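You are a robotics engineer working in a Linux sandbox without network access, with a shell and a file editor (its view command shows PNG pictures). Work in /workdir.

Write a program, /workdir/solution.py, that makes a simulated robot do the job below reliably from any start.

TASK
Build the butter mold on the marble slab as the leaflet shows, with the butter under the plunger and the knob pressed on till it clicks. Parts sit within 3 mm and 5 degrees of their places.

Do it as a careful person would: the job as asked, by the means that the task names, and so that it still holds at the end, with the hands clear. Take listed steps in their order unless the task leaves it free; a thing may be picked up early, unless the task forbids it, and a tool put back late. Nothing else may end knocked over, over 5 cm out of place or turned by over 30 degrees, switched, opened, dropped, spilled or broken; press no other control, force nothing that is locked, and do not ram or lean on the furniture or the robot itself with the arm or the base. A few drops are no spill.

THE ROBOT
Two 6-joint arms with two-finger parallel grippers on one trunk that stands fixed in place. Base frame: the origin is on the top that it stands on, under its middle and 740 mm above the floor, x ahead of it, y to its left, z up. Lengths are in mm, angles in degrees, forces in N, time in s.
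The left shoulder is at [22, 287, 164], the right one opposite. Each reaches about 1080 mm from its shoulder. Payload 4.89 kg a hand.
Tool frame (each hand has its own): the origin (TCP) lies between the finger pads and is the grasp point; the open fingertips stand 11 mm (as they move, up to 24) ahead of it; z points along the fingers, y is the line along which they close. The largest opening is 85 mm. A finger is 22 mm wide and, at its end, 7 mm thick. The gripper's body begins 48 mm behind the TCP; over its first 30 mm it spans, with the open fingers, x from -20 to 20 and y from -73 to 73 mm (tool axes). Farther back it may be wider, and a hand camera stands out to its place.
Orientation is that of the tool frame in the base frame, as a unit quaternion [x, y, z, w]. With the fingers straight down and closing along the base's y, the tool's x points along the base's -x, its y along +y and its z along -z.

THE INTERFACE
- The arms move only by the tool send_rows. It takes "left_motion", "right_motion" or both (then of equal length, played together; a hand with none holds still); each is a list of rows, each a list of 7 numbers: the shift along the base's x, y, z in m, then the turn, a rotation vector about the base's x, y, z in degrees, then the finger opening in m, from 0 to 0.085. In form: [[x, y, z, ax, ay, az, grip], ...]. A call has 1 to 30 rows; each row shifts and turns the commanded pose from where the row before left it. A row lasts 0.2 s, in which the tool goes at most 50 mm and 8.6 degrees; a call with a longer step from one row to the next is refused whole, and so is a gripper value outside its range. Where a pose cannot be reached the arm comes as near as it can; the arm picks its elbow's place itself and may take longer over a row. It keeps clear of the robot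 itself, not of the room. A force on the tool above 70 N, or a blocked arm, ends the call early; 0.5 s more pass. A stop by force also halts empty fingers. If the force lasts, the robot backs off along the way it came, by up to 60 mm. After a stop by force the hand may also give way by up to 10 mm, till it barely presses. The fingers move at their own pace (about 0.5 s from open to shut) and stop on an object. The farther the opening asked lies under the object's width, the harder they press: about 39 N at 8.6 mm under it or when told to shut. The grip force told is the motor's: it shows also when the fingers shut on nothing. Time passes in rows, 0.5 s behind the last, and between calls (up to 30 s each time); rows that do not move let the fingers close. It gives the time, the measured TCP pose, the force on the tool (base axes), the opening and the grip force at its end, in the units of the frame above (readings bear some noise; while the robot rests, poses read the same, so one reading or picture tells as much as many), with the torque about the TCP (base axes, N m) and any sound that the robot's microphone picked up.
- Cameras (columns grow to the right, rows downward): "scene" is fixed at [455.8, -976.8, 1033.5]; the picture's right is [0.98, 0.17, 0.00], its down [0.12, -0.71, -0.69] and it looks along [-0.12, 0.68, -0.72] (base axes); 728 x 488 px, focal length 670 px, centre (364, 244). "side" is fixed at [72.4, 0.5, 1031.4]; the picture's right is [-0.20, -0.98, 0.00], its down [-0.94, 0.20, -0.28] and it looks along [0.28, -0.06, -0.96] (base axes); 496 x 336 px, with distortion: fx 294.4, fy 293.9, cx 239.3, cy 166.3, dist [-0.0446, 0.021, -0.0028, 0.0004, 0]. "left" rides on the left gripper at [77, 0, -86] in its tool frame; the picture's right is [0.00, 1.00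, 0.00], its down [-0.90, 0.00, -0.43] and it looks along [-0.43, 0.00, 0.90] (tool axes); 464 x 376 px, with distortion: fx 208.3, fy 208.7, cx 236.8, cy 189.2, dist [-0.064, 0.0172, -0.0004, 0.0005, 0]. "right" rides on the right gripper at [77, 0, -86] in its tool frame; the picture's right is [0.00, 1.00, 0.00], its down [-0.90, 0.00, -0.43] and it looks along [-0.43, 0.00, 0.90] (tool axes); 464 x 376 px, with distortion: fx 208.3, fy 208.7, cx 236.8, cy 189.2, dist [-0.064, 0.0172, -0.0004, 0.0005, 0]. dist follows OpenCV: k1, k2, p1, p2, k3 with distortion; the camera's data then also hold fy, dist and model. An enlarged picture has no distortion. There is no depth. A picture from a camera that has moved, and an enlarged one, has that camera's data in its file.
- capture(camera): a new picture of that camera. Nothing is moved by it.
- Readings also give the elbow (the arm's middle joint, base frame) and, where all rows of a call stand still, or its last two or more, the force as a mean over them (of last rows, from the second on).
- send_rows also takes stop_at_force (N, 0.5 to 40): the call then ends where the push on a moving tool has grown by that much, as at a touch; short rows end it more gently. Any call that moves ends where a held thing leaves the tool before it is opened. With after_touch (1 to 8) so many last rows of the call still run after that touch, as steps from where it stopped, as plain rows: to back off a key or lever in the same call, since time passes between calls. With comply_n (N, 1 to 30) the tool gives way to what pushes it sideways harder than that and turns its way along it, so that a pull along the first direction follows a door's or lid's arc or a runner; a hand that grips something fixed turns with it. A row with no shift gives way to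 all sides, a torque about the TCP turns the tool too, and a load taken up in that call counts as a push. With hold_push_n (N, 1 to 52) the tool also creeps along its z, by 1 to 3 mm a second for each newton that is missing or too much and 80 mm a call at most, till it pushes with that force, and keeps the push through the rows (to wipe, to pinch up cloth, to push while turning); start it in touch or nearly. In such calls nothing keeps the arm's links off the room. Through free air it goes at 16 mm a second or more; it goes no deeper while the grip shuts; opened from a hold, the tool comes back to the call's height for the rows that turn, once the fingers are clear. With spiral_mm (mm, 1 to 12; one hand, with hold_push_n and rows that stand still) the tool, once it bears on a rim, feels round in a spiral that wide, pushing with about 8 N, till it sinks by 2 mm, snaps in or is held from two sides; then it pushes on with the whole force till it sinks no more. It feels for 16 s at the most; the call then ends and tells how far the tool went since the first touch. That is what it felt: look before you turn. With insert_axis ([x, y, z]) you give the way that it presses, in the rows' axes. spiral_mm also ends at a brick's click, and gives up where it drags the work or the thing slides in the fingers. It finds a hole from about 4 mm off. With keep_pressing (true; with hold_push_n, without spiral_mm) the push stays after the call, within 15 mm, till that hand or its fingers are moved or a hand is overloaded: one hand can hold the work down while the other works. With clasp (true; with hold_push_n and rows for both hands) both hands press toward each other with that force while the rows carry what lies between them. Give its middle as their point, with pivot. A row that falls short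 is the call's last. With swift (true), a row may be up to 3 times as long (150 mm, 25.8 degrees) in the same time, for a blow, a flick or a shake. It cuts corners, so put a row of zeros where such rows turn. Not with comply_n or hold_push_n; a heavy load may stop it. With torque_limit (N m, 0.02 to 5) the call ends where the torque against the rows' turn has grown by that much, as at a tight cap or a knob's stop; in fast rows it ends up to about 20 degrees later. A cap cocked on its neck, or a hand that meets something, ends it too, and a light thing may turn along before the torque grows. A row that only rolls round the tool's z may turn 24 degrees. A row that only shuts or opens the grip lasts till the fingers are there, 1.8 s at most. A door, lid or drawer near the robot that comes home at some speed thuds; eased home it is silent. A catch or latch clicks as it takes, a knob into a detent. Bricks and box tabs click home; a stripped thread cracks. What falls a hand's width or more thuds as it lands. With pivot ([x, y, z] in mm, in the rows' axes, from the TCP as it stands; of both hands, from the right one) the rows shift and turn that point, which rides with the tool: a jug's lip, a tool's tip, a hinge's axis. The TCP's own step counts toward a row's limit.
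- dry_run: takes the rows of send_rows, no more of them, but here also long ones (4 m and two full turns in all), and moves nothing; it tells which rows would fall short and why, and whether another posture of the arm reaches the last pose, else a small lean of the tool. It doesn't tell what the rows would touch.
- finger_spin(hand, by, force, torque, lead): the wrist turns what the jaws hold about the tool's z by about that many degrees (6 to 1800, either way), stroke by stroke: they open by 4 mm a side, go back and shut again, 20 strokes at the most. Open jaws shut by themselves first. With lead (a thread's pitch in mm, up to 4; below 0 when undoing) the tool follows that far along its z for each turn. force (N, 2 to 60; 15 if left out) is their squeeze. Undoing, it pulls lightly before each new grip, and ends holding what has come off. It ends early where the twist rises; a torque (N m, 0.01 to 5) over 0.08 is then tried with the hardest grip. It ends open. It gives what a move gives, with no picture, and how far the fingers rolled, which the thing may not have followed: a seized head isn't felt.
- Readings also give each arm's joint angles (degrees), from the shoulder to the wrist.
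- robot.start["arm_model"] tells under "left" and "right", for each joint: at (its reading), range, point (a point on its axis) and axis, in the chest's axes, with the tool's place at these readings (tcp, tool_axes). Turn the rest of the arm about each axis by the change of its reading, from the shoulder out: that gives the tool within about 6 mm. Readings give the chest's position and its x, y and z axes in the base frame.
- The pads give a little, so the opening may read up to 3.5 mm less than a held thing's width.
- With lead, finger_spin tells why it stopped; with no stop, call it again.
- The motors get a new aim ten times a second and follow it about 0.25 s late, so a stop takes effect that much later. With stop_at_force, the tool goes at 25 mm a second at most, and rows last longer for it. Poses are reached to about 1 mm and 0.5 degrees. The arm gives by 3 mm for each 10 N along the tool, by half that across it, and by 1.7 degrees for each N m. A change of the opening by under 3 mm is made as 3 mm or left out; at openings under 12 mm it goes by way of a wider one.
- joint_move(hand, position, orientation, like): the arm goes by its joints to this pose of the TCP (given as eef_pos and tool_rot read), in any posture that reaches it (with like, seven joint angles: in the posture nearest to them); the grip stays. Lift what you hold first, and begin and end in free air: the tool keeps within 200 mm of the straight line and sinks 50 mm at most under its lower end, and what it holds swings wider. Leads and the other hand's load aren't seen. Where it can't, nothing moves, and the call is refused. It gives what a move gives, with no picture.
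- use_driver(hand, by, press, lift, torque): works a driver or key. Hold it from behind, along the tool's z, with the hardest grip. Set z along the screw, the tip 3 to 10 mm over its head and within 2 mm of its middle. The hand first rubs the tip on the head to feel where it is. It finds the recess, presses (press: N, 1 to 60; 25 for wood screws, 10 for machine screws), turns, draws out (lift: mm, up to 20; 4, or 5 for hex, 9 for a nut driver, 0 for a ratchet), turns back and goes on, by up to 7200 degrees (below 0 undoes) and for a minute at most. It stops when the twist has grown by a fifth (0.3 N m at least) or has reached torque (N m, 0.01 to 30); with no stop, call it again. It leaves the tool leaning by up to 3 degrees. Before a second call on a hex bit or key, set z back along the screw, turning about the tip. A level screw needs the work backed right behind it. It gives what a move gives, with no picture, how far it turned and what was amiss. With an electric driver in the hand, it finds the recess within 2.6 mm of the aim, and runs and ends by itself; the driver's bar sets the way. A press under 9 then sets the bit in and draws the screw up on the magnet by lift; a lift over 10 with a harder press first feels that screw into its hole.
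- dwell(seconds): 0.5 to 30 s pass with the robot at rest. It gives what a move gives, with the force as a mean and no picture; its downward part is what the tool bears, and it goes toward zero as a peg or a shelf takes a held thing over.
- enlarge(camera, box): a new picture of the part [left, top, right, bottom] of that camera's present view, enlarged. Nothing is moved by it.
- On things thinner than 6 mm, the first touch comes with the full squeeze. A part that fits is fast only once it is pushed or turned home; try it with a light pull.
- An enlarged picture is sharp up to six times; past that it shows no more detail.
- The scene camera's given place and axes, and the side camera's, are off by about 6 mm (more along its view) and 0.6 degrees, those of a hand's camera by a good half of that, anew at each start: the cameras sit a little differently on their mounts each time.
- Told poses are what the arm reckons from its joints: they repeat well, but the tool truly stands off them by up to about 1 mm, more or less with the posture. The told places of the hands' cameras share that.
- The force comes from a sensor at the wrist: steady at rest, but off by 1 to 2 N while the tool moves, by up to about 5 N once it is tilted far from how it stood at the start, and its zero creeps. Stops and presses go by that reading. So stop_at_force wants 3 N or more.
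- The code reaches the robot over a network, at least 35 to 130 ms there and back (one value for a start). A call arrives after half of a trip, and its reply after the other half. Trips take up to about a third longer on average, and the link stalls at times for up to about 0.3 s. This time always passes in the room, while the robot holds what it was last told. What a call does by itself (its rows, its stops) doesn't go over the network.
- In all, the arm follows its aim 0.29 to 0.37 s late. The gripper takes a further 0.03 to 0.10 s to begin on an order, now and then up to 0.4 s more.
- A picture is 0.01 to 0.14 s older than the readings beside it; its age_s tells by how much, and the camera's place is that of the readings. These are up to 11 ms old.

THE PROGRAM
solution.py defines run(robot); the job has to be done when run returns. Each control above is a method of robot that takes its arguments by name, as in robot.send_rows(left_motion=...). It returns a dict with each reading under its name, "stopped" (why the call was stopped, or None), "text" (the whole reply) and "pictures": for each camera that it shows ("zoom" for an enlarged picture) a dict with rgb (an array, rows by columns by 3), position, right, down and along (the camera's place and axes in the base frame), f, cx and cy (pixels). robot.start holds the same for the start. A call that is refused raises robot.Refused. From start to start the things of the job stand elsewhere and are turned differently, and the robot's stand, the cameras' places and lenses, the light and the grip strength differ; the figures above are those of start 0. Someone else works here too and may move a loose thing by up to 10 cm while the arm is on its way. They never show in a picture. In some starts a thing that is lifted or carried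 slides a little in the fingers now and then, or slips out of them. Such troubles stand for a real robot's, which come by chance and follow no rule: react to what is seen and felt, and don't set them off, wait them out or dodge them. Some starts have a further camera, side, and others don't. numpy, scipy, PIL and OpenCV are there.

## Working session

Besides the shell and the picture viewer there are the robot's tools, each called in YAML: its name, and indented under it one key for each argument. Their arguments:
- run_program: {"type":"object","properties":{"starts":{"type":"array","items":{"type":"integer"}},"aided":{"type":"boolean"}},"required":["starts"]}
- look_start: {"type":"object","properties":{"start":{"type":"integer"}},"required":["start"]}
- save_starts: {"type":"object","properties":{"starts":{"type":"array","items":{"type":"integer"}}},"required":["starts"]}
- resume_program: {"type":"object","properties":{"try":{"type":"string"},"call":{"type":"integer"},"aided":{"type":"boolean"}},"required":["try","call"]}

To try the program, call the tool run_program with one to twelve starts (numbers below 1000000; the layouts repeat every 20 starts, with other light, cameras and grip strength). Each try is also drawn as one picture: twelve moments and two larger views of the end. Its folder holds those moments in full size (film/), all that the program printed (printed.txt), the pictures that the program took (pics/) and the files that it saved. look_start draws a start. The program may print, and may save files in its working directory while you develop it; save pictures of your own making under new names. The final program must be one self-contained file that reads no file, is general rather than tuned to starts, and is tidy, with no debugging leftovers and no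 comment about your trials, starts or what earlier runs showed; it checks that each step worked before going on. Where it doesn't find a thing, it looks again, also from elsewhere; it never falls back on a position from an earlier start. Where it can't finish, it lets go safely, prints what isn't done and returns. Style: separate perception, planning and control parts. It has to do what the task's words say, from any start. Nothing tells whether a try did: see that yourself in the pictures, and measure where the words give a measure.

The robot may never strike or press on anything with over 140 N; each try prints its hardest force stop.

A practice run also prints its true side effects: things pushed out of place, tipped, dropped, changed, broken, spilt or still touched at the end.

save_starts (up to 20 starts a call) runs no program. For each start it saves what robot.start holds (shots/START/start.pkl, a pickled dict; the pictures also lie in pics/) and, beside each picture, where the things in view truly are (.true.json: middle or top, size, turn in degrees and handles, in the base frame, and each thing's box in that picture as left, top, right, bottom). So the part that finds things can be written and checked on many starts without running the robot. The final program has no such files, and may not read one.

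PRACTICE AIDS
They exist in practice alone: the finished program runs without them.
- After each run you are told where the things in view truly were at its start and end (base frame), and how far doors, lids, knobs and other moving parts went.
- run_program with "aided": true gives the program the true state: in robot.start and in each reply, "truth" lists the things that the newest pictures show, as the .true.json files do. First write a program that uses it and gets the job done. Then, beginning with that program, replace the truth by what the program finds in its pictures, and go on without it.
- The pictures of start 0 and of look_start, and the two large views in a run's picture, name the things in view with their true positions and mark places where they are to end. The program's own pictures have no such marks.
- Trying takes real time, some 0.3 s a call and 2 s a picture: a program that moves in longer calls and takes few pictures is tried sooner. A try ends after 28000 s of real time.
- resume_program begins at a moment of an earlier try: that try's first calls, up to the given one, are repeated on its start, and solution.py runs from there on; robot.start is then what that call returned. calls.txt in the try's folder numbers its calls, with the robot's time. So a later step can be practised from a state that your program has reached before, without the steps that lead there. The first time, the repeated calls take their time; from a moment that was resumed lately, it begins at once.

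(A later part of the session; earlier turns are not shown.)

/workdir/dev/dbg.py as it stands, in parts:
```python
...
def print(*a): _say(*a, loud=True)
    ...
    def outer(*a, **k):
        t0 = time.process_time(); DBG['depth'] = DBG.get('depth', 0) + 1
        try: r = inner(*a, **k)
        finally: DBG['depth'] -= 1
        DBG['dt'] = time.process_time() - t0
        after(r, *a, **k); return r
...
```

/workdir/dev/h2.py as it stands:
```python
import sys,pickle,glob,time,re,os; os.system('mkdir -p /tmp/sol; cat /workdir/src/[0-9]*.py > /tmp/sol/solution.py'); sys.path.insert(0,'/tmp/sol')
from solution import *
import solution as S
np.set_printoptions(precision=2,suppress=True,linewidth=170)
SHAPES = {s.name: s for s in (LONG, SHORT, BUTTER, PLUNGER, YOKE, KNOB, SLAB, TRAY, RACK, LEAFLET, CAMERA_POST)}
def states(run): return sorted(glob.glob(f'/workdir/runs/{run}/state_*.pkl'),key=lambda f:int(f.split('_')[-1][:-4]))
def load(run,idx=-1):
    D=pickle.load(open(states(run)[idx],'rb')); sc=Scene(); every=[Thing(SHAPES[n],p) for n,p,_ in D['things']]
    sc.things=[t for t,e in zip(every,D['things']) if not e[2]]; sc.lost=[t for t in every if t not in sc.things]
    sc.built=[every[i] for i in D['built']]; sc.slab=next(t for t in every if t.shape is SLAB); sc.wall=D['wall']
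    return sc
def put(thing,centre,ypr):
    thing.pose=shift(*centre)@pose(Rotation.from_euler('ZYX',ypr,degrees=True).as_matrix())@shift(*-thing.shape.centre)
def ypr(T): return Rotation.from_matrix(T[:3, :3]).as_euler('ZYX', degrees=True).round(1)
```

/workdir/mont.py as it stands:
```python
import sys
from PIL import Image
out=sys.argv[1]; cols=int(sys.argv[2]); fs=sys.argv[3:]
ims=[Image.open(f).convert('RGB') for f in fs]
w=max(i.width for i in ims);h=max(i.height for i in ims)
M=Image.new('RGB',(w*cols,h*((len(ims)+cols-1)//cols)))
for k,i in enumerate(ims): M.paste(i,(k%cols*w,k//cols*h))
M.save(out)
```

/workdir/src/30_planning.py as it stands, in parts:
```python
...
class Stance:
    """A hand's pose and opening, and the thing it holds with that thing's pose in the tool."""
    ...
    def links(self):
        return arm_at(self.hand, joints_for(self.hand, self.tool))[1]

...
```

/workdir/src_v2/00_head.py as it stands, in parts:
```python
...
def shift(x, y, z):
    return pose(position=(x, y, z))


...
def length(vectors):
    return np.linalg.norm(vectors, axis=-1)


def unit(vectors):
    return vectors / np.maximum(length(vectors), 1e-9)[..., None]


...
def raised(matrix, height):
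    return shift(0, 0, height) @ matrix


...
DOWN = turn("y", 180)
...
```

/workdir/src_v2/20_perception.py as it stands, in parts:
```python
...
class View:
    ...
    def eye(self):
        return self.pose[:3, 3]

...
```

```bash
cd /workdir; python3 mont.py /tmp/m.png 2 runs/025_start59/pics/000_scene.png runs/025_start59/pics/000_side.png runs/025_start59/pics/000_left.png runs/025_start59/pics/000_right.png; python3 - <<'E'
import pickle,json,numpy as np
for s in range(40,60):
    D=pickle.load(open(f'shots/{s}/start.pkl','rb'))
    print(s,[D[k] for k in ('left_eef_pos','right_eef_pos')], D['left_joint angles'], D['left_elbow'])
print([ (t['name'],t['centre'],t.get('size')) for t in json.load(open('shots/59/pics/000_scene.true.json'))] if isinstance(json.load(open('shots/59/pics/000_scene.true.json')),list) else json.load(open('shots/59/pics/000_scene.true.json')))
E
```

```text
40 [[540.5, 151.1, 343.0], [482.5, -286.1, 328.0]] [15.1, 5.7, 0.0, 84.6, 90.3, 90.0, 15.1] [99.2, 402.0, 587.0]
41 [[485.8, 424.4, 302.0], [547.4, -122.6, 291.2]] [-19.0, -11.7, 0.0, 107.0, 95.3, 90.0, -19.0] [-18.8, 384.9, 580.1]
42 [[427.3, 363.7, 353.0], [559.4, -43.5, 322.4]] [-12.5, -19.7, 0.0, 105.1, 85.1, 90.0, -12.6] [-77.9, 382.0, 564.1]
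43 [[483.4, 284.5, 332.0], [534.4, -169.5, 349.8]] [0.2, -9.2, 0.0, 100.6, 91.4, 90.0, 0.2] [-7.9, 413.0, 583.9]
44 [[525.9, 377.3, 288.9], [543.7, -138.3, 351.3]] [-11.4, -5.4, 0.0, 103.6, 98.2, 90.0, -11.4] [22.0, 405.0, 586.9]
45 [[587.8, 366.9, 325.3], [541.0, -149.6, 325.0]] [-8.9, 2.9, 0.0, 90.1, 93.1, 89.9, -8.9] [83.0, 416.0, 588.0]
46 [[472.0, 303.2, 338.4], [547.4, -122.5, 267.2]] [-2.5, -11.7, 0.0, 101.7, 90.1, 89.9, -2.5] [-24.9, 408.9, 580.0]
47 [[518.5, 214.4, 347.0], [536.7, -163.7, 300.9]] [8.7, -1.0, 0.0, 91.0, 89.9, 90.0, 8.7] [52.0, 414.0, 588.9]
48 [[571.1, 350.0, 292.3], [544.4, -133.8, 339.2]] [-7.3, 1.4, 0.0, 96.6, 98.0, 90.0, -7.3] [71.1, 414.0, 588.9]
49 [[515.6, 373.0, 282.7], [551.2, -104.1, 286.5]] [-11.2, -6.7, 0.0, 105.7, 99.0, 90.0, -11.2] [13.1, 404.0, 586.0]
50 [[489.5, 274.3, 315.2], [531.9, -178.8, 355.5]] [1.6, -7.8, 0.0, 101.9, 94.0, 90.0, 1.6] [2.0, 415.0, 584.9]
51 [[515.6, 221.3, 294.4], [544.3, -136.8, 295.7]] [7.9, -1.3, 0.0, 99.0, 97.7, 90.0, 7.9] [49.1, 414.0, 589.2]
52 [[439.4, 349.5, 314.5], [552.0, -101.0, 304.1]] [-9.8, -17.9, 0.0, 109.6, 91.8, 90.0, -9.8] [-67.1, 391.2, 568.0]
53 [[538.8, 387.3, 324.1], [540.4, -151.6, 329.1]] [-12.3, -4.1, 0.0, 97.3, 93.2, 90.0, -12.2] [32.0, 407.0, 587.9]
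54 [[426.1, 364.9, 300.0], [474.5, -10.5, 343.6]] [-12.6, -20.2, 0.0, 113.2, 93.1, 90.1, -12.6] [-81.0, 381.0, 563.2]
55 [[557.0, 67.2, 287.2], [467.8, -308.6, 335.8]] [22.6, 14.3, 0.0, 82.5, 96.8, 90.0, 22.6] [154.2, 373.1, 576.0]
56 [[515.8, 391.9, 257.7], [550.0, -107.6, 291.7]] [-13.7, -6.2, 0.0, 109.0, 102.7, 89.8, -13.7] [17.0, 402.1, 587.1]
57 [[497.1, 412.6, 261.4], [600.8, -143.0, 299.5]] [-16.9, -9.2, 0.0, 111.0, 101.8, 90.0, -17.0] [-2.9, 394.1, 584.1]
58 [[497.9, 428.2, 276.5], [551.4, -102.2, 313.4]] [-18.9, -9.4, 0.0, 108.9, 99.5, 90.0, -18.9] [-3.1, 391.1, 582.9]
59 [[523.6, 514.1, 255.8], [473.5, -34.7, 345.5]] [-28.0, -3.8, 0.0, 107.1, 103.3, 90.0, -28.0] [39.2, 400.9, 587.9]
{'time_s': 0.0, 'things': [{'name': 'marble slab', 'centre': [265.0, 77.0, 14.0], 'size': [190.0, 140.0, 28.0], 'yaw': -101.0, 'tilt': 0, 'foot_top_z': [0.0, 28.0], 'box': [325, 222, 408, 292]}, {'name': 'long mold board', 'centre': [377.0, 352.0, 38.0], 'size': [150.0, 10.0, 60.0], 'yaw': -82.0, 'tilt': 0, 'foot_top_z': [8.0, 68.0], 'box': [254, 194, 310, 210]}, {'name': 'short mold board', 'centre': [324.0, 345.0, 42.0], 'size': [104.0, 10.0, 68.0], 'yaw': -82.0, 'tilt': 0, 'foot_top_z': [8.0, 76.0], 'box': [259, 210, 300, 225]}, {'name': 'long mold board', 'centre': [270.0, 337.0, 38.0], 'size': [150.0, 10.0, 60.0], 'yaw': -82.0, 'tilt': 0, 'foot_top_z': [8.0, 68.0], 'box': [257, 227, 305, 242]}, {'name': 'short mold board', 'centre': [217.0, 330.0, 42.0], 'size': [104.0, 10.0, 68.0], 'yaw': -82.0, 'tilt': 0, 'foot_top_z': [8.0, 76.0], 'box': [285, 248, 294, 259]}, {'name': 'cold butter block', 'centre': [382.0, -133.0, 23.0], 'size': [84.0, 48.0, 30.0], 'yaw': 85.0, 'tilt': 0, 'foot_top_z': [8.0, 38.0], 'box': [431, 218, 464, 242]}, {'name': 'butter plunger', 'centre': [384.0, -287.0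, 42.0], 'size': [88.0, 52.0, 67.0], 'yaw': 24.0, 'tilt': 0, 'foot_top_z': [8.0, 75.0], 'box': [486, 224, 517, 256]}, {'name': 'mold yoke', 'centre': [165.0, -240.0, 12.0], 'size': [132.0, 36.0, 12.0], 'yaw': -109.0, 'tilt': 12, 'foot_top_z': [0.0, 25.0], 'box': [455, 294, 509, 330]}, {'name': 'plunger knob', 'centre': [182.0, -76.0, 18.0], 'size': [38.0, 38.0, 36.0], 'yaw': 87.0, 'tilt': 0, 'foot_top_z': [0.0, 36.0], 'box': [412, 285, 427, 300]}, {'name': 'ball of twine', 'centre': [576.0, 610.0, 35.0], 'size': [73.0, 73.0, 70.0], 'yaw': -160.0, 'tilt': 0, 'foot_top_z': [0.0, 70.0], 'box': [219, 125, 240, 155]}, {'name': 'butter mold leaflet', 'centre': [543.0, 30.0, 133.0], 'size': [420.0, 193.0, 265.0], 'yaw': -91.0, 'tilt': 0, 'foot_top_z': [0.0, 265.0], 'box': [327, 88, 496, 217]}, {'name': 'green rack board', 'centre': [297.0, 341.0, 10.0], 'size': [200.0, 230.0, 20.0], 'yaw': -82.0, 'tilt': 0, 'foot_top_z': [0.0, 20.0], 'box': [249, 197, 319, 270]}, {'name': 'green parts board', 'centre': [292.0, -217.0, 9.0], 'size': [220.0, 230.0, 18.0], 'yaw': -98.0, 'tilt': 0, 'foot_top_z': [0.0, 18.0], 'box': [426, 226, 520, 317]}]}
```

View /tmp/m.png

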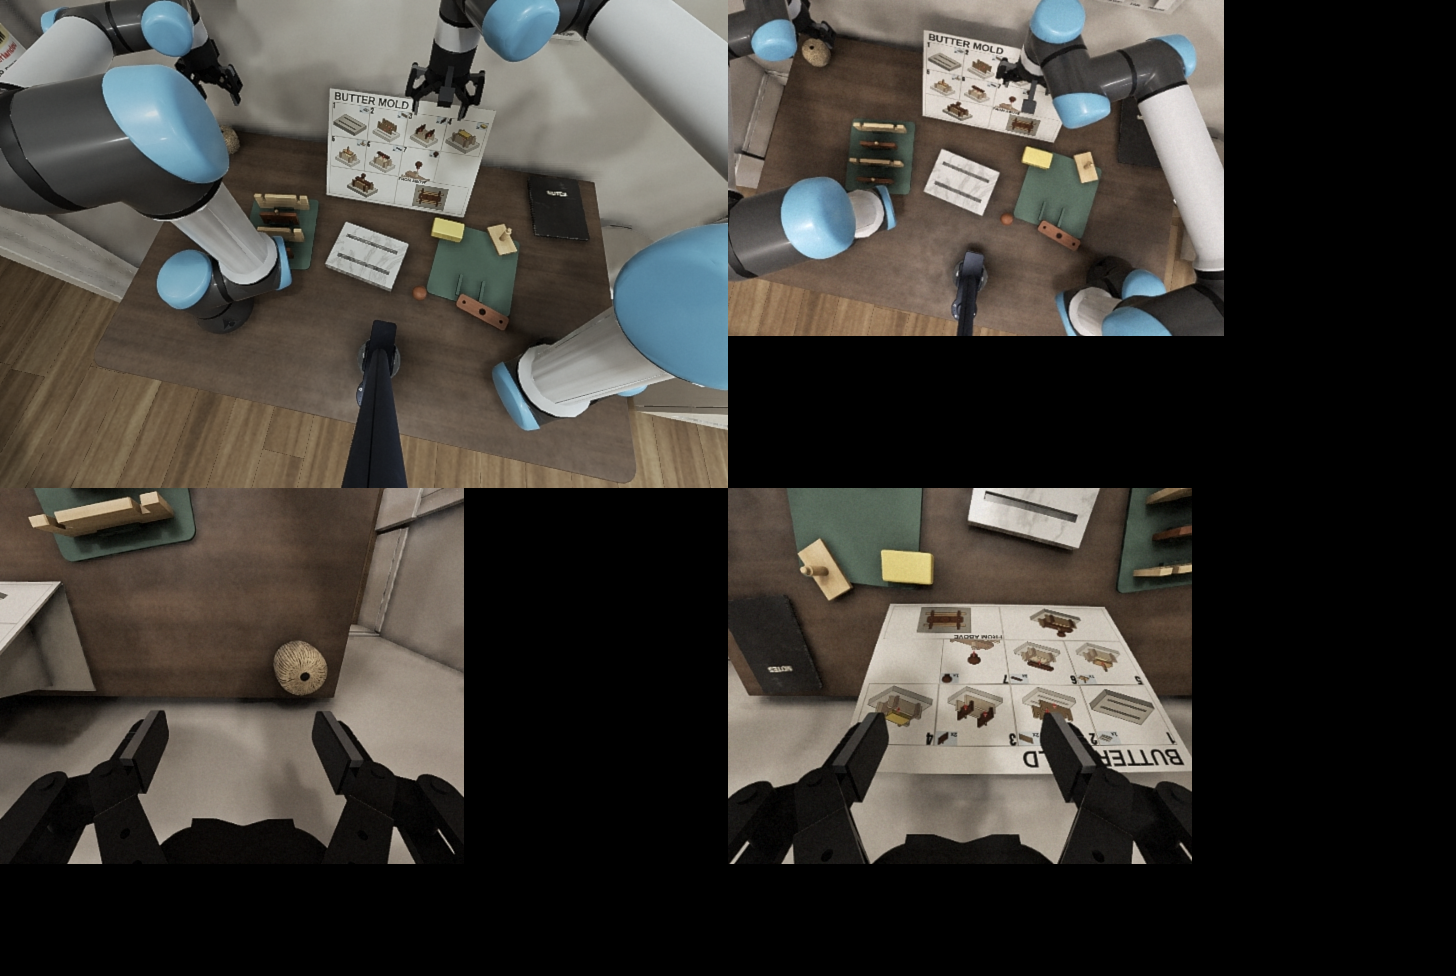

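```bash
cd /workdir; ls runs/025_start59/film; python3 mont.py /tmp/m.png 2 runs/025_start59/film/$(ls runs/025_start59/film | sed -n 1p) runs/025_start59/film/$(ls runs/025_start59/film | sed -n 2p) runs/025_start59/film/$(ls runs/025_start59/film | sed -n 6p) runs/025_start59/film/$(ls runs/025_start59/film | sed -n 12p); ls shots; ls runs/*start39 | head
```

```text
00_0s.png
01_23s.png
02_46s.png
03_96s.png
04_125s.png
05_164s.png
06_215s.png
07_272s.png
08_344s.png
09_482s.png
10_601s.png
11_738s.png
0
1
10
11
12
13
14
15
16
17
18
19
2
21
3
4
40
41
42
43
44
45
46
47
48
49
5
50
51
52
53
54
55
56
57
58
59
6
7
8
9
D.pkl
calls.txt
film
film.png
pics
printed.txt
solution.py
```

View /tmp/m.png

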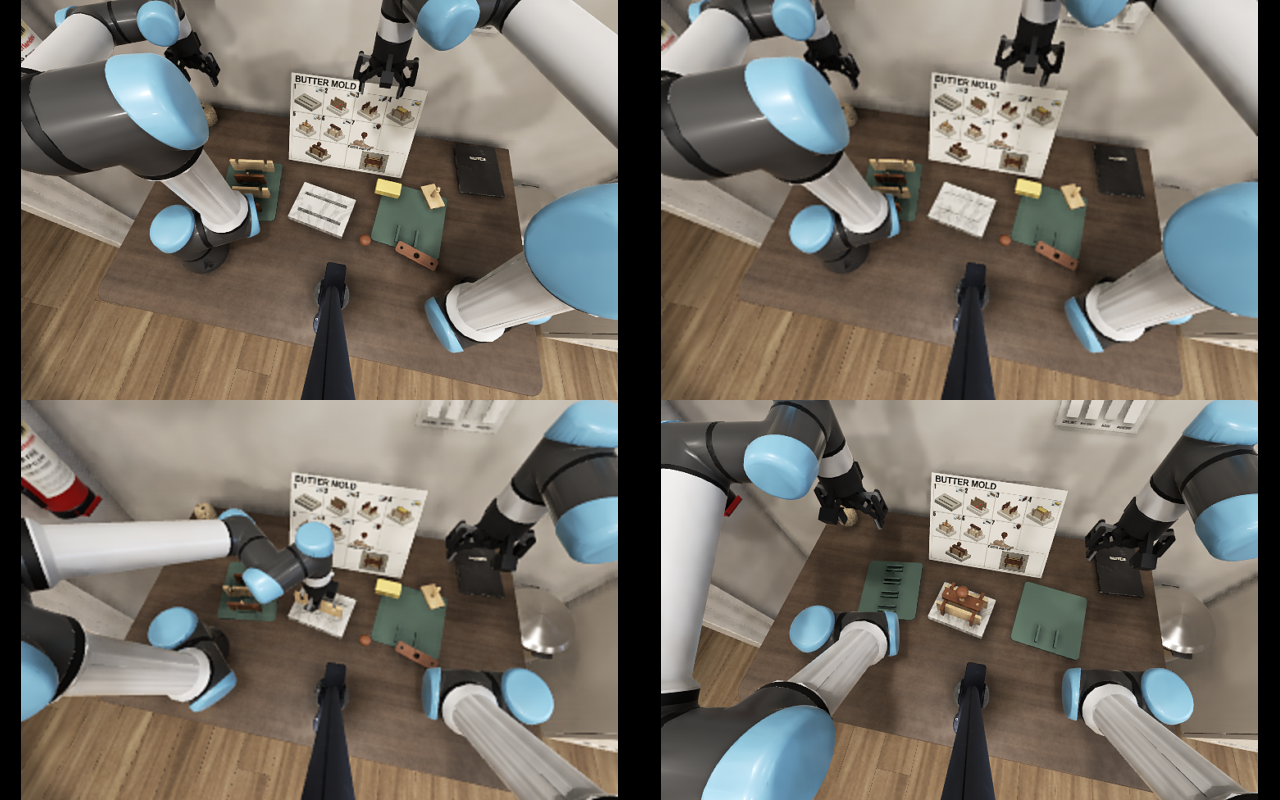

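look_start:
  start: 19

```text
clock: 0.0
left_eef_pos: [449.5, 335.8, 262.7]
left_tool_rot: [0.001, 1.0, 0.0, 0.0]
left_contact_force: [0.0, 0.0, 0.0]
left_torque: [0.0, 0.0, 0.0]
left_finger_gap: 85.2
left_gripper_force: 0.1
left_joint angles: [-7.4, -15.1, 0.0, 115.4, 100.3, 90.0, -7.5]
left_elbow: [-48.9, 398.9, 574.0]
right_eef_pos: [559.4, -42.4, 270.4]
right_tool_rot: [0.001, 1.0, 0.001, 0.0]
right_contact_force: [0.0, 0.0, 0.0]
right_torque: [0.0, 0.0, 0.0]
right_finger_gap: 85.2
right_gripper_force: 0.1
right_joint angles: [24.7, 16.9, 0.0, 81.6, 98.6, 90.0, 24.8]
right_elbow: [168.9, -361.7, 571.0]
chest position: [-0.1, 0.0, 164.1]
chest axes: [[1.0, -0.0004, 0.0], [0.0004, 1.0, 0.0], [0.0, 0.0, 1.0]]
pictures: runs/027_start19/pics/000_scene.png, runs/027_start19/pics/000_right.png, runs/027_start19/pics/000_left.png, runs/027_start19/pics/000_side.png
```

```bash
cd /workdir; python3 mont.py /tmp/m.png 4 $(for s in $(seq 40 59); do echo shots/$s/pics/000_side.png; done); python3 - <<'E'
import json
for s in range(40,60):
    T={}
    for c in ('scene','side','left','right'):
        try:
            for t in json.load(open(f'/workdir/shots/{s}/pics/000_{c}.true.json'))['things']: T[t['name']]=t
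        except Exception as e: pass
    print(s,[(n,t['centre'],t['size'],t['yaw']) for n,t in T.items() if not any(w in n for w in ('board','butter bl','plunger','yoke'))])
E
```

```text
40 [('marble slab', [317.0, -57.0, 14.0], [190.0, 140.0, 28.0], -92.0), ('butter mold leaflet', [597.0, -40.0, 133.0], [420.0, 193.0, 265.0], -90.0), ('notebook', [581.0, -550.0, 7.0], [155.0, 210.0, 13.0], -86.0)]
41 [('marble slab', [281.0, 60.0, 14.0], [190.0, 140.0, 28.0], -97.0), ('butter mold leaflet', [536.0, 93.0, 133.0], [420.0, 193.0, 265.0], -90.0), ('ball of twine', [576.0, 610.0, 35.0], [73.0, 73.0, 70.0], -160.0), ('notebook', [531.0, -450.0, 7.0], [155.0, 210.0, 13.0], -86.0)]
42 [('marble slab', [255.0, 94.0, 14.0], [190.0, 140.0, 28.0], -89.0), ('butter mold leaflet', [539.0, 111.0, 133.0], [420.0, 193.0, 265.0], -87.0), ('ball of twine', [576.0, 610.0, 35.0], [73.0, 73.0, 70.0], -160.0)]
43 [('marble slab', [315.0, 25.0, 14.0], [190.0, 140.0, 28.0], -78.0), ('butter mold leaflet', [591.0, -28.0, 133.0], [420.0, 193.0, 265.0], -90.0), ('ball of twine', [626.0, 560.0, 35.0], [73.0, 73.0, 70.0], -160.0)]
44 [('marble slab', [259.0, 60.0, 14.0], [190.0, 140.0, 28.0], -94.0), ('butter mold leaflet', [545.0, 30.0, 133.0], [420.0, 193.0, 265.0], -86.0), ('ball of twine', [576.0, 610.0, 35.0], [73.0, 73.0, 70.0], -160.0)]
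45 [('marble slab', [325.0, 61.0, 14.0], [190.0, 140.0, 28.0], -83.0), ('butter mold leaflet', [595.0, 65.0, 133.0], [420.0, 193.0, 265.0], -89.0), ('ball of twine', [626.0, 610.0, 35.0], [73.0, 73.0, 70.0], -160.0), ('notebook', [581.0, -450.0, 7.0], [155.0, 210.0, 13.0], -86.0)]
46 [('marble slab', [287.0, 89.0, 14.0], [190.0, 140.0, 28.0], -85.0), ('butter mold leaflet', [538.0, 80.0, 133.0], [420.0, 193.0, 265.0], -90.0), ('notebook', [531.0, -450.0, 7.0], [155.0, 210.0, 13.0], -86.0), ('ball of twine', [576.0, 610.0, 35.0], [73.0, 73.0, 70.0], -160.0)]
47 [('marble slab', [256.0, 18.0, 14.0], [190.0, 140.0, 28.0], -108.0), ('butter mold leaflet', [554.0, 27.0, 133.0], [420.0, 193.0, 265.0], -91.0), ('notebook', [531.0, -500.0, 7.0], [155.0, 210.0, 13.0], -86.0)]
48 [('marble slab', [270.0, 83.0, 14.0], [190.0, 140.0, 28.0], -95.0), ('butter mold leaflet', [548.0, 86.0, 133.0], [420.0, 193.0, 265.0], -93.0), ('ball of twine', [576.0, 610.0, 35.0], [73.0, 73.0, 70.0], -160.0)]
49 [('marble slab', [321.0, 119.0, 14.0], [190.0, 140.0, 28.0], -84.0), ('butter mold leaflet', [599.0, 90.0, 133.0], [420.0, 193.0, 265.0], -90.0), ('ball of twine', [626.0, 660.0, 35.0], [73.0, 73.0, 70.0], -160.0), ('notebook', [581.0, -400.0, 7.0], [155.0, 210.0, 13.0], -86.0)]
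50 [('marble slab', [246.0, 17.0, 14.0], [190.0, 140.0, 28.0], -97.0), ('butter mold leaflet', [505.0, 9.0, 133.0], [420.0, 193.0, 265.0], -91.0), ('ball of twine', [526.0, 560.0, 35.0], [73.0, 73.0, 70.0], -160.0)]
51 [('marble slab', [342.0, 41.0, 14.0], [190.0, 140.0, 28.0], -87.0), ('butter mold leaflet', [603.0, -27.0, 133.0], [420.0, 193.0, 265.0], -91.0), ('ball of twine', [626.0, 560.0, 35.0], [73.0, 73.0, 70.0], -160.0)]
52 [('marble slab', [264.0, 76.0, 14.0], [190.0, 140.0, 28.0], -85.0), ('butter mold leaflet', [546.0, 85.0, 133.0], [420.0, 193.0, 265.0], -89.0), ('ball of twine', [576.0, 610.0, 35.0], [73.0, 73.0, 70.0], -160.0)]
53 [('marble slab', [257.0, 45.0, 14.0], [190.0, 140.0, 28.0], -77.0), ('butter mold leaflet', [540.0, 35.0, 133.0], [420.0, 193.0, 265.0], -93.0), ('ball of twine', [576.0, 610.0, 35.0], [73.0, 73.0, 70.0], -160.0), ('notebook', [531.0, -450.0, 7.0], [155.0, 210.0, 13.0], -86.0)]
54 [('marble slab', [265.0, 81.0, 14.0], [190.0, 140.0, 28.0], -92.0), ('butter mold leaflet', [541.0, 21.0, 133.0], [420.0, 193.0, 265.0], -92.0), ('ball of twine', [576.0, 610.0, 35.0], [73.0, 73.0, 70.0], -160.0)]
55 [('marble slab', [266.0, -35.0, 14.0], [190.0, 140.0, 28.0], -101.0), ('butter mold leaflet', [535.0, -27.0, 133.0], [420.0, 193.0, 265.0], -88.0), ('notebook', [531.0, -550.0, 7.0], [155.0, 210.0, 13.0], -86.0)]
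56 [('marble slab', [259.0, 39.0, 14.0], [190.0, 140.0, 28.0], -97.0), ('butter mold leaflet', [541.0, 64.0, 133.0], [420.0, 193.0, 265.0], -89.0), ('ball of twine', [576.0, 610.0, 35.0], [73.0, 73.0, 70.0], -160.0), ('notebook', [531.0, -450.0, 7.0], [155.0, 210.0, 13.0], -86.0)]
57 [('marble slab', [264.0, 74.0, 14.0], [190.0, 140.0, 28.0], -103.0), ('ball of twine', [576.0, 610.0, 35.0], [73.0, 73.0, 70.0], -160.0), ('butter mold leaflet', [556.0, 108.0, 133.0], [420.0, 193.0, 265.0], -89.0), ('notebook', [531.0, -450.0, 7.0], [155.0, 210.0, 13.0], -86.0)]
58 [('marble slab', [339.0, 102.0, 14.0], [190.0, 140.0, 28.0], -89.0), ('butter mold leaflet', [602.0, 79.0, 133.0], [420.0, 193.0, 265.0], -89.0), ('ball of twine', [626.0, 660.0, 35.0], [73.0, 73.0, 70.0], -160.0), ('notebook', [581.0, -400.0, 7.0], [155.0, 210.0, 13.0], -86.0)]
59 [('marble slab', [265.0, 77.0, 14.0], [190.0, 140.0, 28.0], -101.0), ('ball of twine', [576.0, 610.0, 35.0], [73.0, 73.0, 70.0], -160.0), ('butter mold leaflet', [543.0, 30.0, 133.0], [420.0, 193.0, 265.0], -91.0)]
```

View /tmp/m.png

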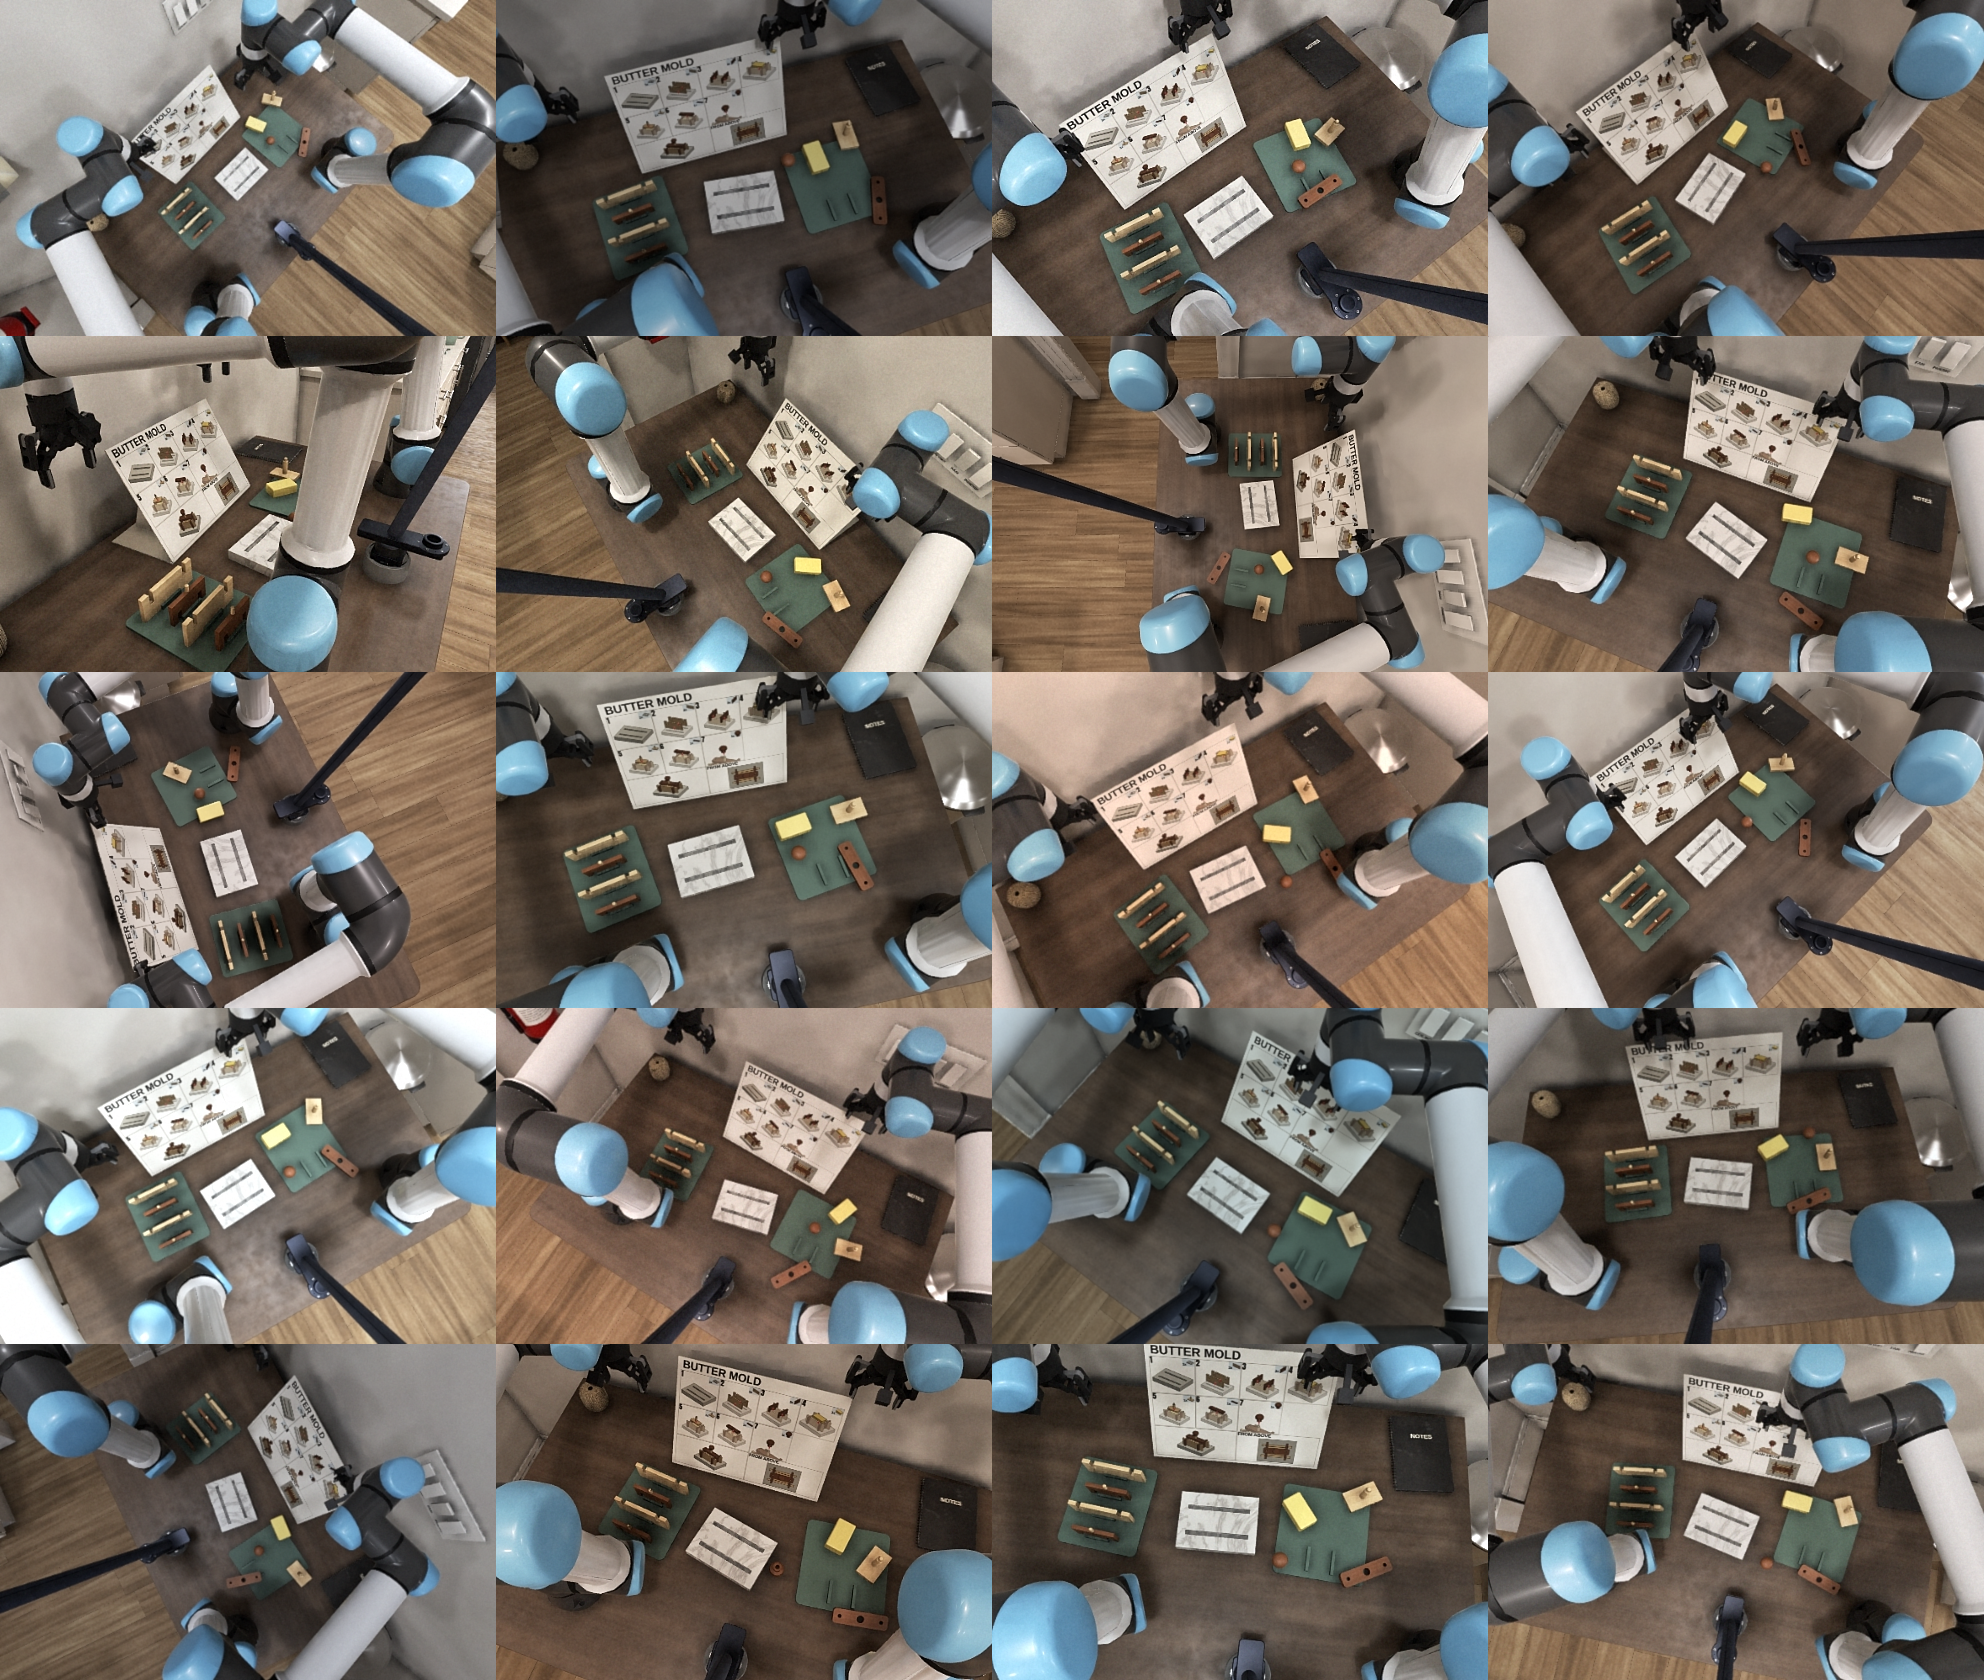

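```bash
cd /workdir; python3 - <<'E'
import cv2,glob,json,numpy as np,pickle
# red extinguisher pixels in all saved start pictures
out=[]
for f in sorted(glob.glob('shots/*/pics/000_*.png')):
    im=cv2.imread(f).astype(int); b,g,r=im.transpose(2,0,1)
    m=(r>70)&(r>3*g)&(r>3*b)
    if m.sum()>250: 
        ys,xs=np.nonzero(m); out.append(f); print(f,m.sum(),xs.min(),xs.max(),ys.min(),ys.max())
open('/tmp/l.txt','w').write(' '.join(out[:12]))
E
python3 mont.py /tmp/m.png 3 $(cat /tmp/l.txt)
```

```text
shots/16/pics/000_scene.png 475 295 488 47 350
shots/17/pics/000_scene.png 978 0 260 11 72
shots/17/pics/000_side.png 873 197 228 17 114
shots/40/pics/000_side.png 447 0 38 308 335
shots/42/pics/000_scene.png 982 334 378 14 55
shots/43/pics/000_scene.png 776 176 329 35 96
shots/44/pics/000_scene.png 1082 268 427 0 51
shots/53/pics/000_side.png 426 11 60 0 29
shots/57/pics/000_scene.png 894 433 470 17 53
shots/9/pics/000_scene.png 741 410 454 16 48
```

View /tmp/m.png

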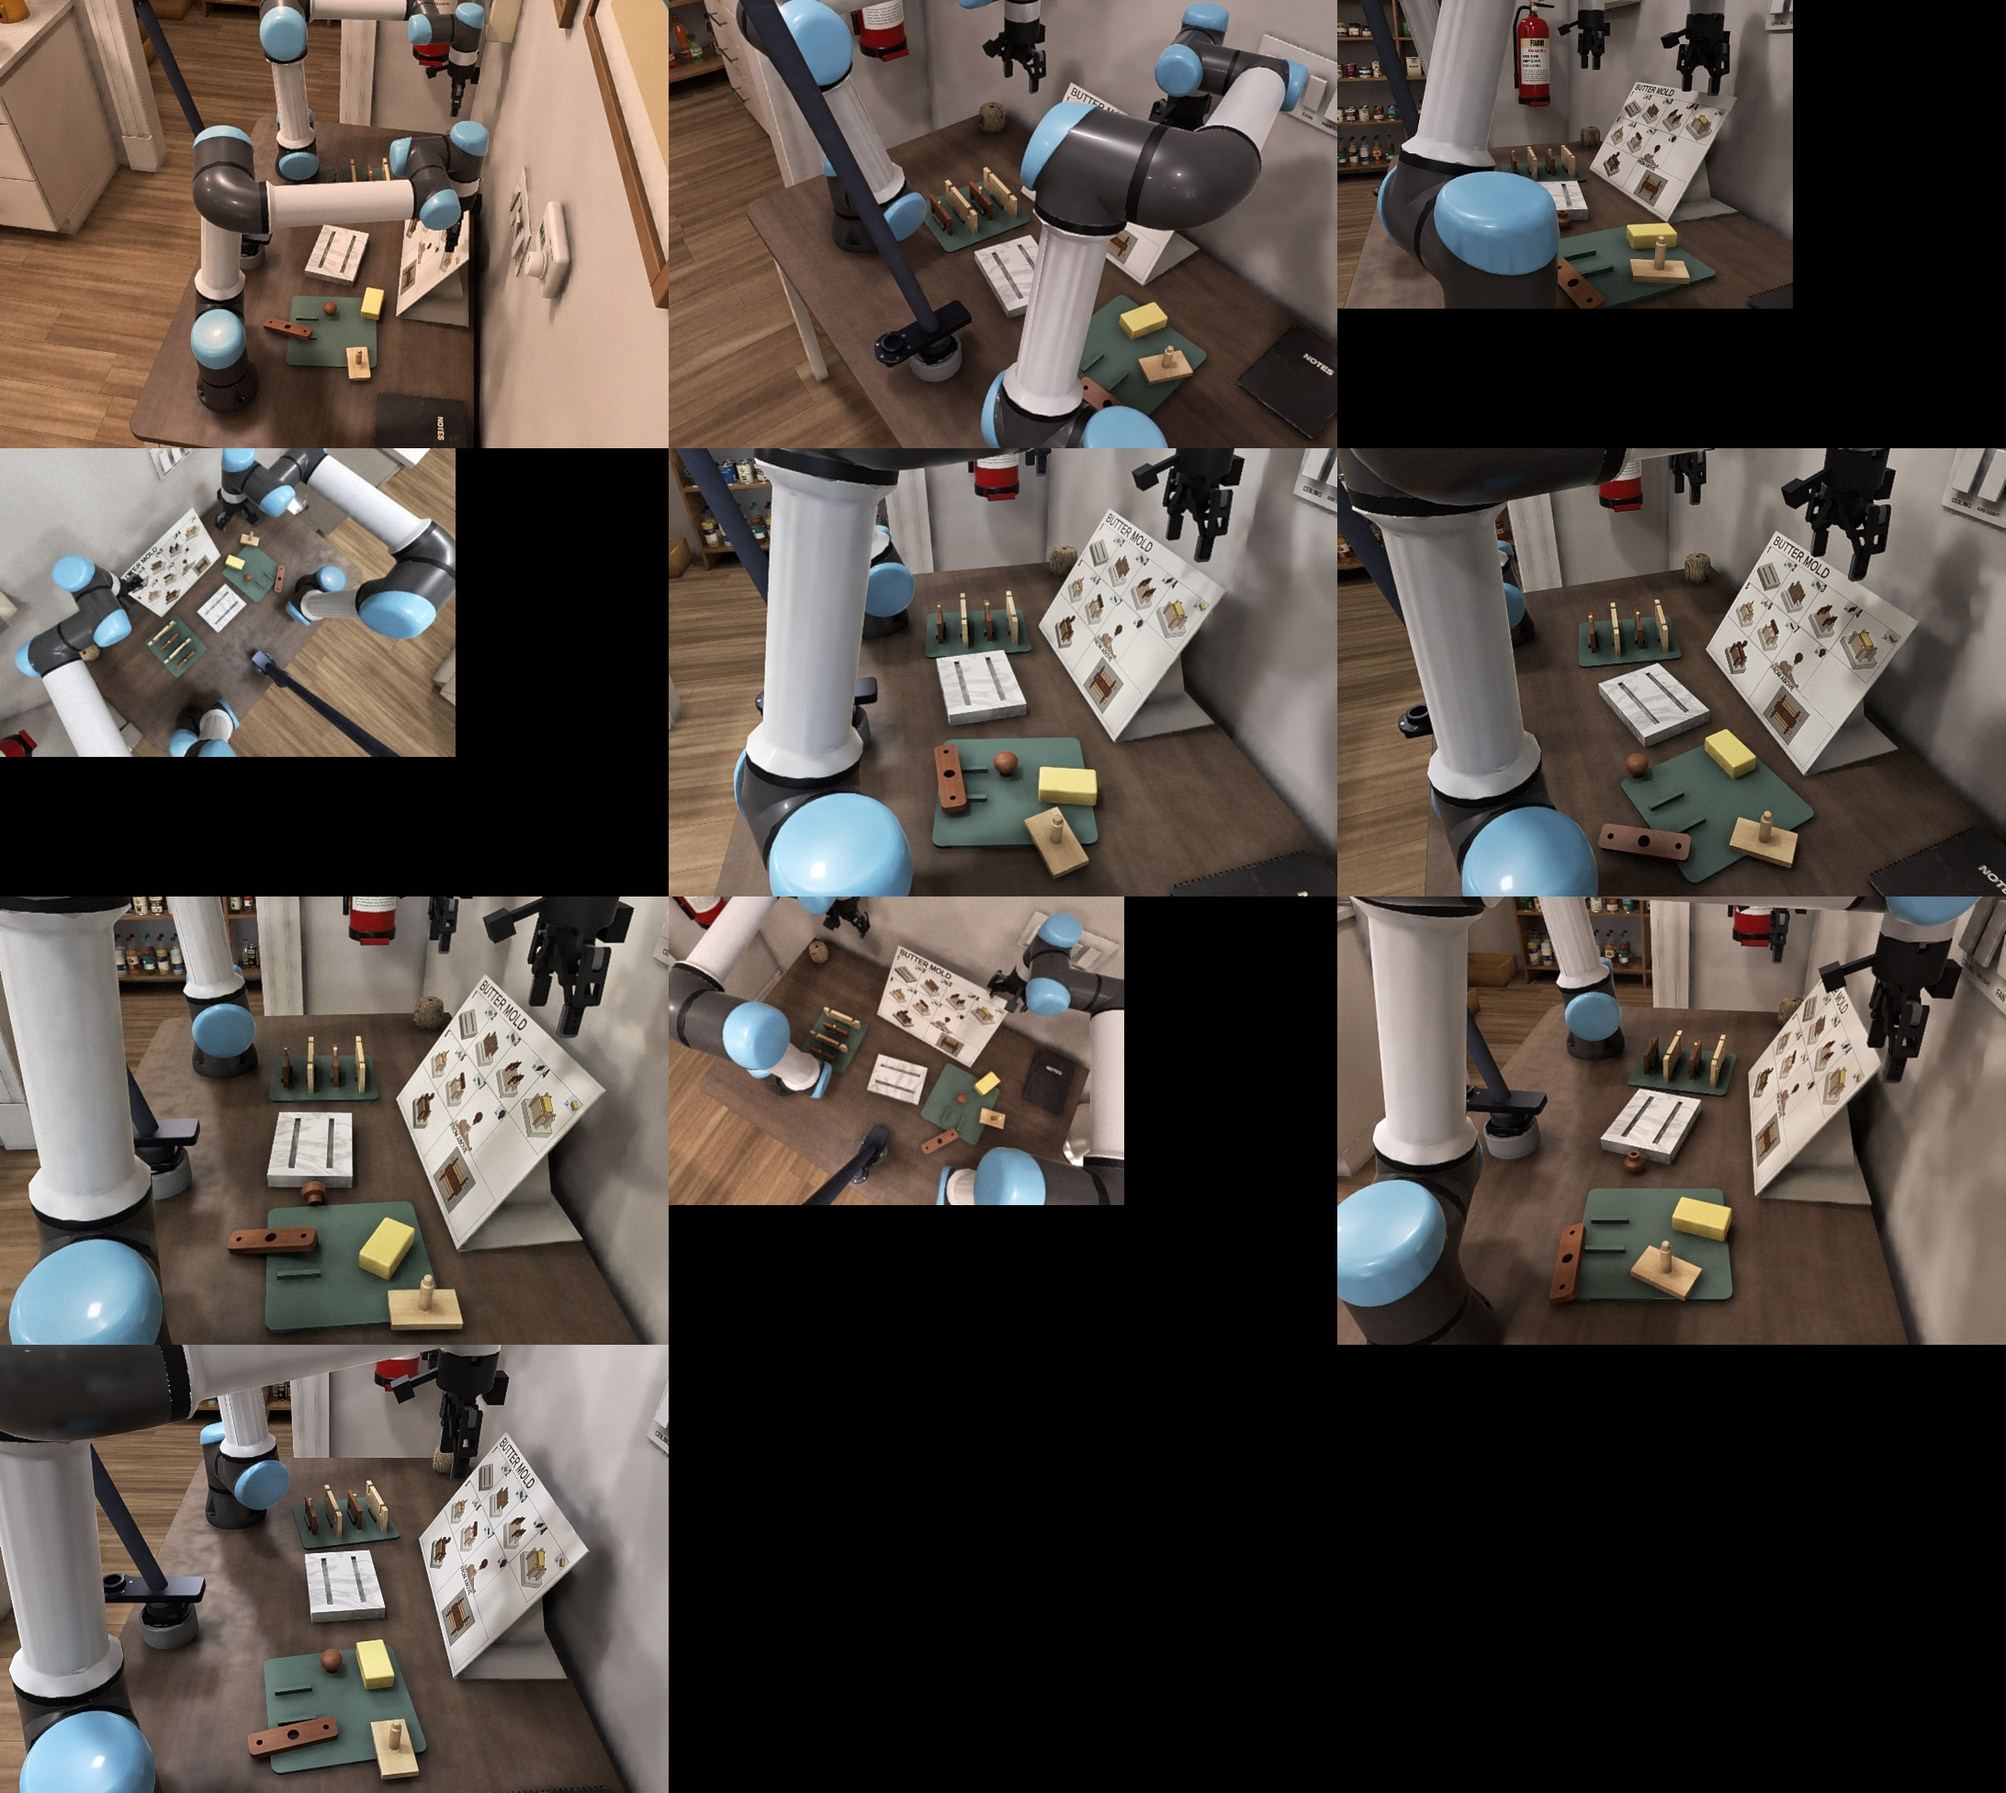

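```bash
cd /workdir/dev; cat > t16.py <<'E'
from h2 import *
import json
def cam(s,c):
    J=json.load(open(f'../shots/{s}/pics/000_{c}.json'))
    T={t['name']:t for cc in ('scene','side','left','right') if os.path.exists(f'../shots/{s}/pics/000_{cc}.true.json') for t in json.load(open(f'../shots/{s}/pics/000_{cc}.true.json'))['things']}
    off=np.array(T['ball of twine']['centre'])-[576,610,35] if 'ball of twine' in T else np.array(T['notebook']['centre'])-[531,-450,7]
    return J,off
def tri(obs):
    A=np.zeros((3,3));b=np.zeros(3);R=[]
    for s,c,(u,v) in obs:
        J,off=cam(s,c); d=unit(np.array(J['along'])+np.array(J['right'])*(u-J['cx'])/J['f']+np.array(J['down'])*(v-J['cy'])/J['f']); o=np.array(J['position'])-off
        P=np.eye(3)-np.outer(d,d);A+=P;b+=P@o;R.append((P,o))
    p=np.linalg.solve(A,b);return p,[length(P@(p-o)).round() for P,o in R]
print('ext bottom',tri([(42,'scene',(356,52)),(44,'scene',(405,48)),(17,'side',(213,112)),(40,'side',(30,318)),(53,'side',(40,22)),(17,'scene',(235,62))]))
print('switch corner',tri([(42,'scene',(683,45)),(43,'scene',(663,65)),(17,'scene',(655,110)),(53,'side',(378,45))]))
D=pickle.load(open('../shots/59/start.pkl','rb'))
T=shift(*D['left_eef_pos'])@DOWN
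for dz in (0,30,94): print(Stance('left',raised(T,dz),85).links[0,5:].round().reshape(4,6))
E
python3 t16.py
```

```text
ext bottom (array([ 464.66, 1000.72,  117.62]), [np.float64(1.0), np.float64(25.0), np.float64(11.0), np.float64(39.0), np.float64(55.0), np.float64(17.0)])
switch corner (array([ 689.14, -109.75,  401.32]), [np.float64(23.0), np.float64(11.0), np.float64(48.0), np.float64(24.0)])
[[ 39. 401. 588. 376. 579. 498.]
 [366. 597. 498. 432. 473. 498.]
 [426. 463. 498. 532. 519. 498.]
 [524. 514. 518. 524. 514. 398.]]
[[ 33. 398. 588. 376. 579. 528.]
 [366. 597. 528. 432. 473. 528.]
 [426. 463. 528. 532. 519. 528.]
 [524. 514. 548. 524. 514. 428.]]
[[ 29. 396. 587. 376. 579. 592.]
 [366. 597. 592. 432. 473. 592.]
 [426. 463. 592. 532. 519. 592.]
 [524. 514. 612. 524. 514. 492.]]
```

```bash
cd /workdir; python3 - <<'E'
import cv2,numpy as np,glob
a=cv2.resize(cv2.imread('shots/16/pics/000_scene.png')[0:160,440:680],None,fx=3,fy=3,interpolation=cv2.INTER_CUBIC)
b=cv2.resize(cv2.imread('shots/40/pics/000_side.png')[100:260,0:240],None,fx=3,fy=3,interpolation=cv2.INTER_CUBIC)
c=cv2.resize(cv2.imread('shots/17/pics/000_side.png')[0:160,200:440],None,fx=3,fy=3,interpolation=cv2.INTER_CUBIC)
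d=cv2.resize(cv2.imread('shots/0/pics/000_scene.png')[0:160,380:620],None,fx=3,fy=3,interpolation=cv2.INTER_CUBIC)
cv2.imwrite('/tmp/m.png',np.vstack([np.hstack([a,b]),np.hstack([c,d])]))
E
python3 mont.py /tmp/m2.png 5 $(for s in $(seq 0 19); do ls shots/$s/pics/000_scene.png; done)
```

```text
(no output)
```

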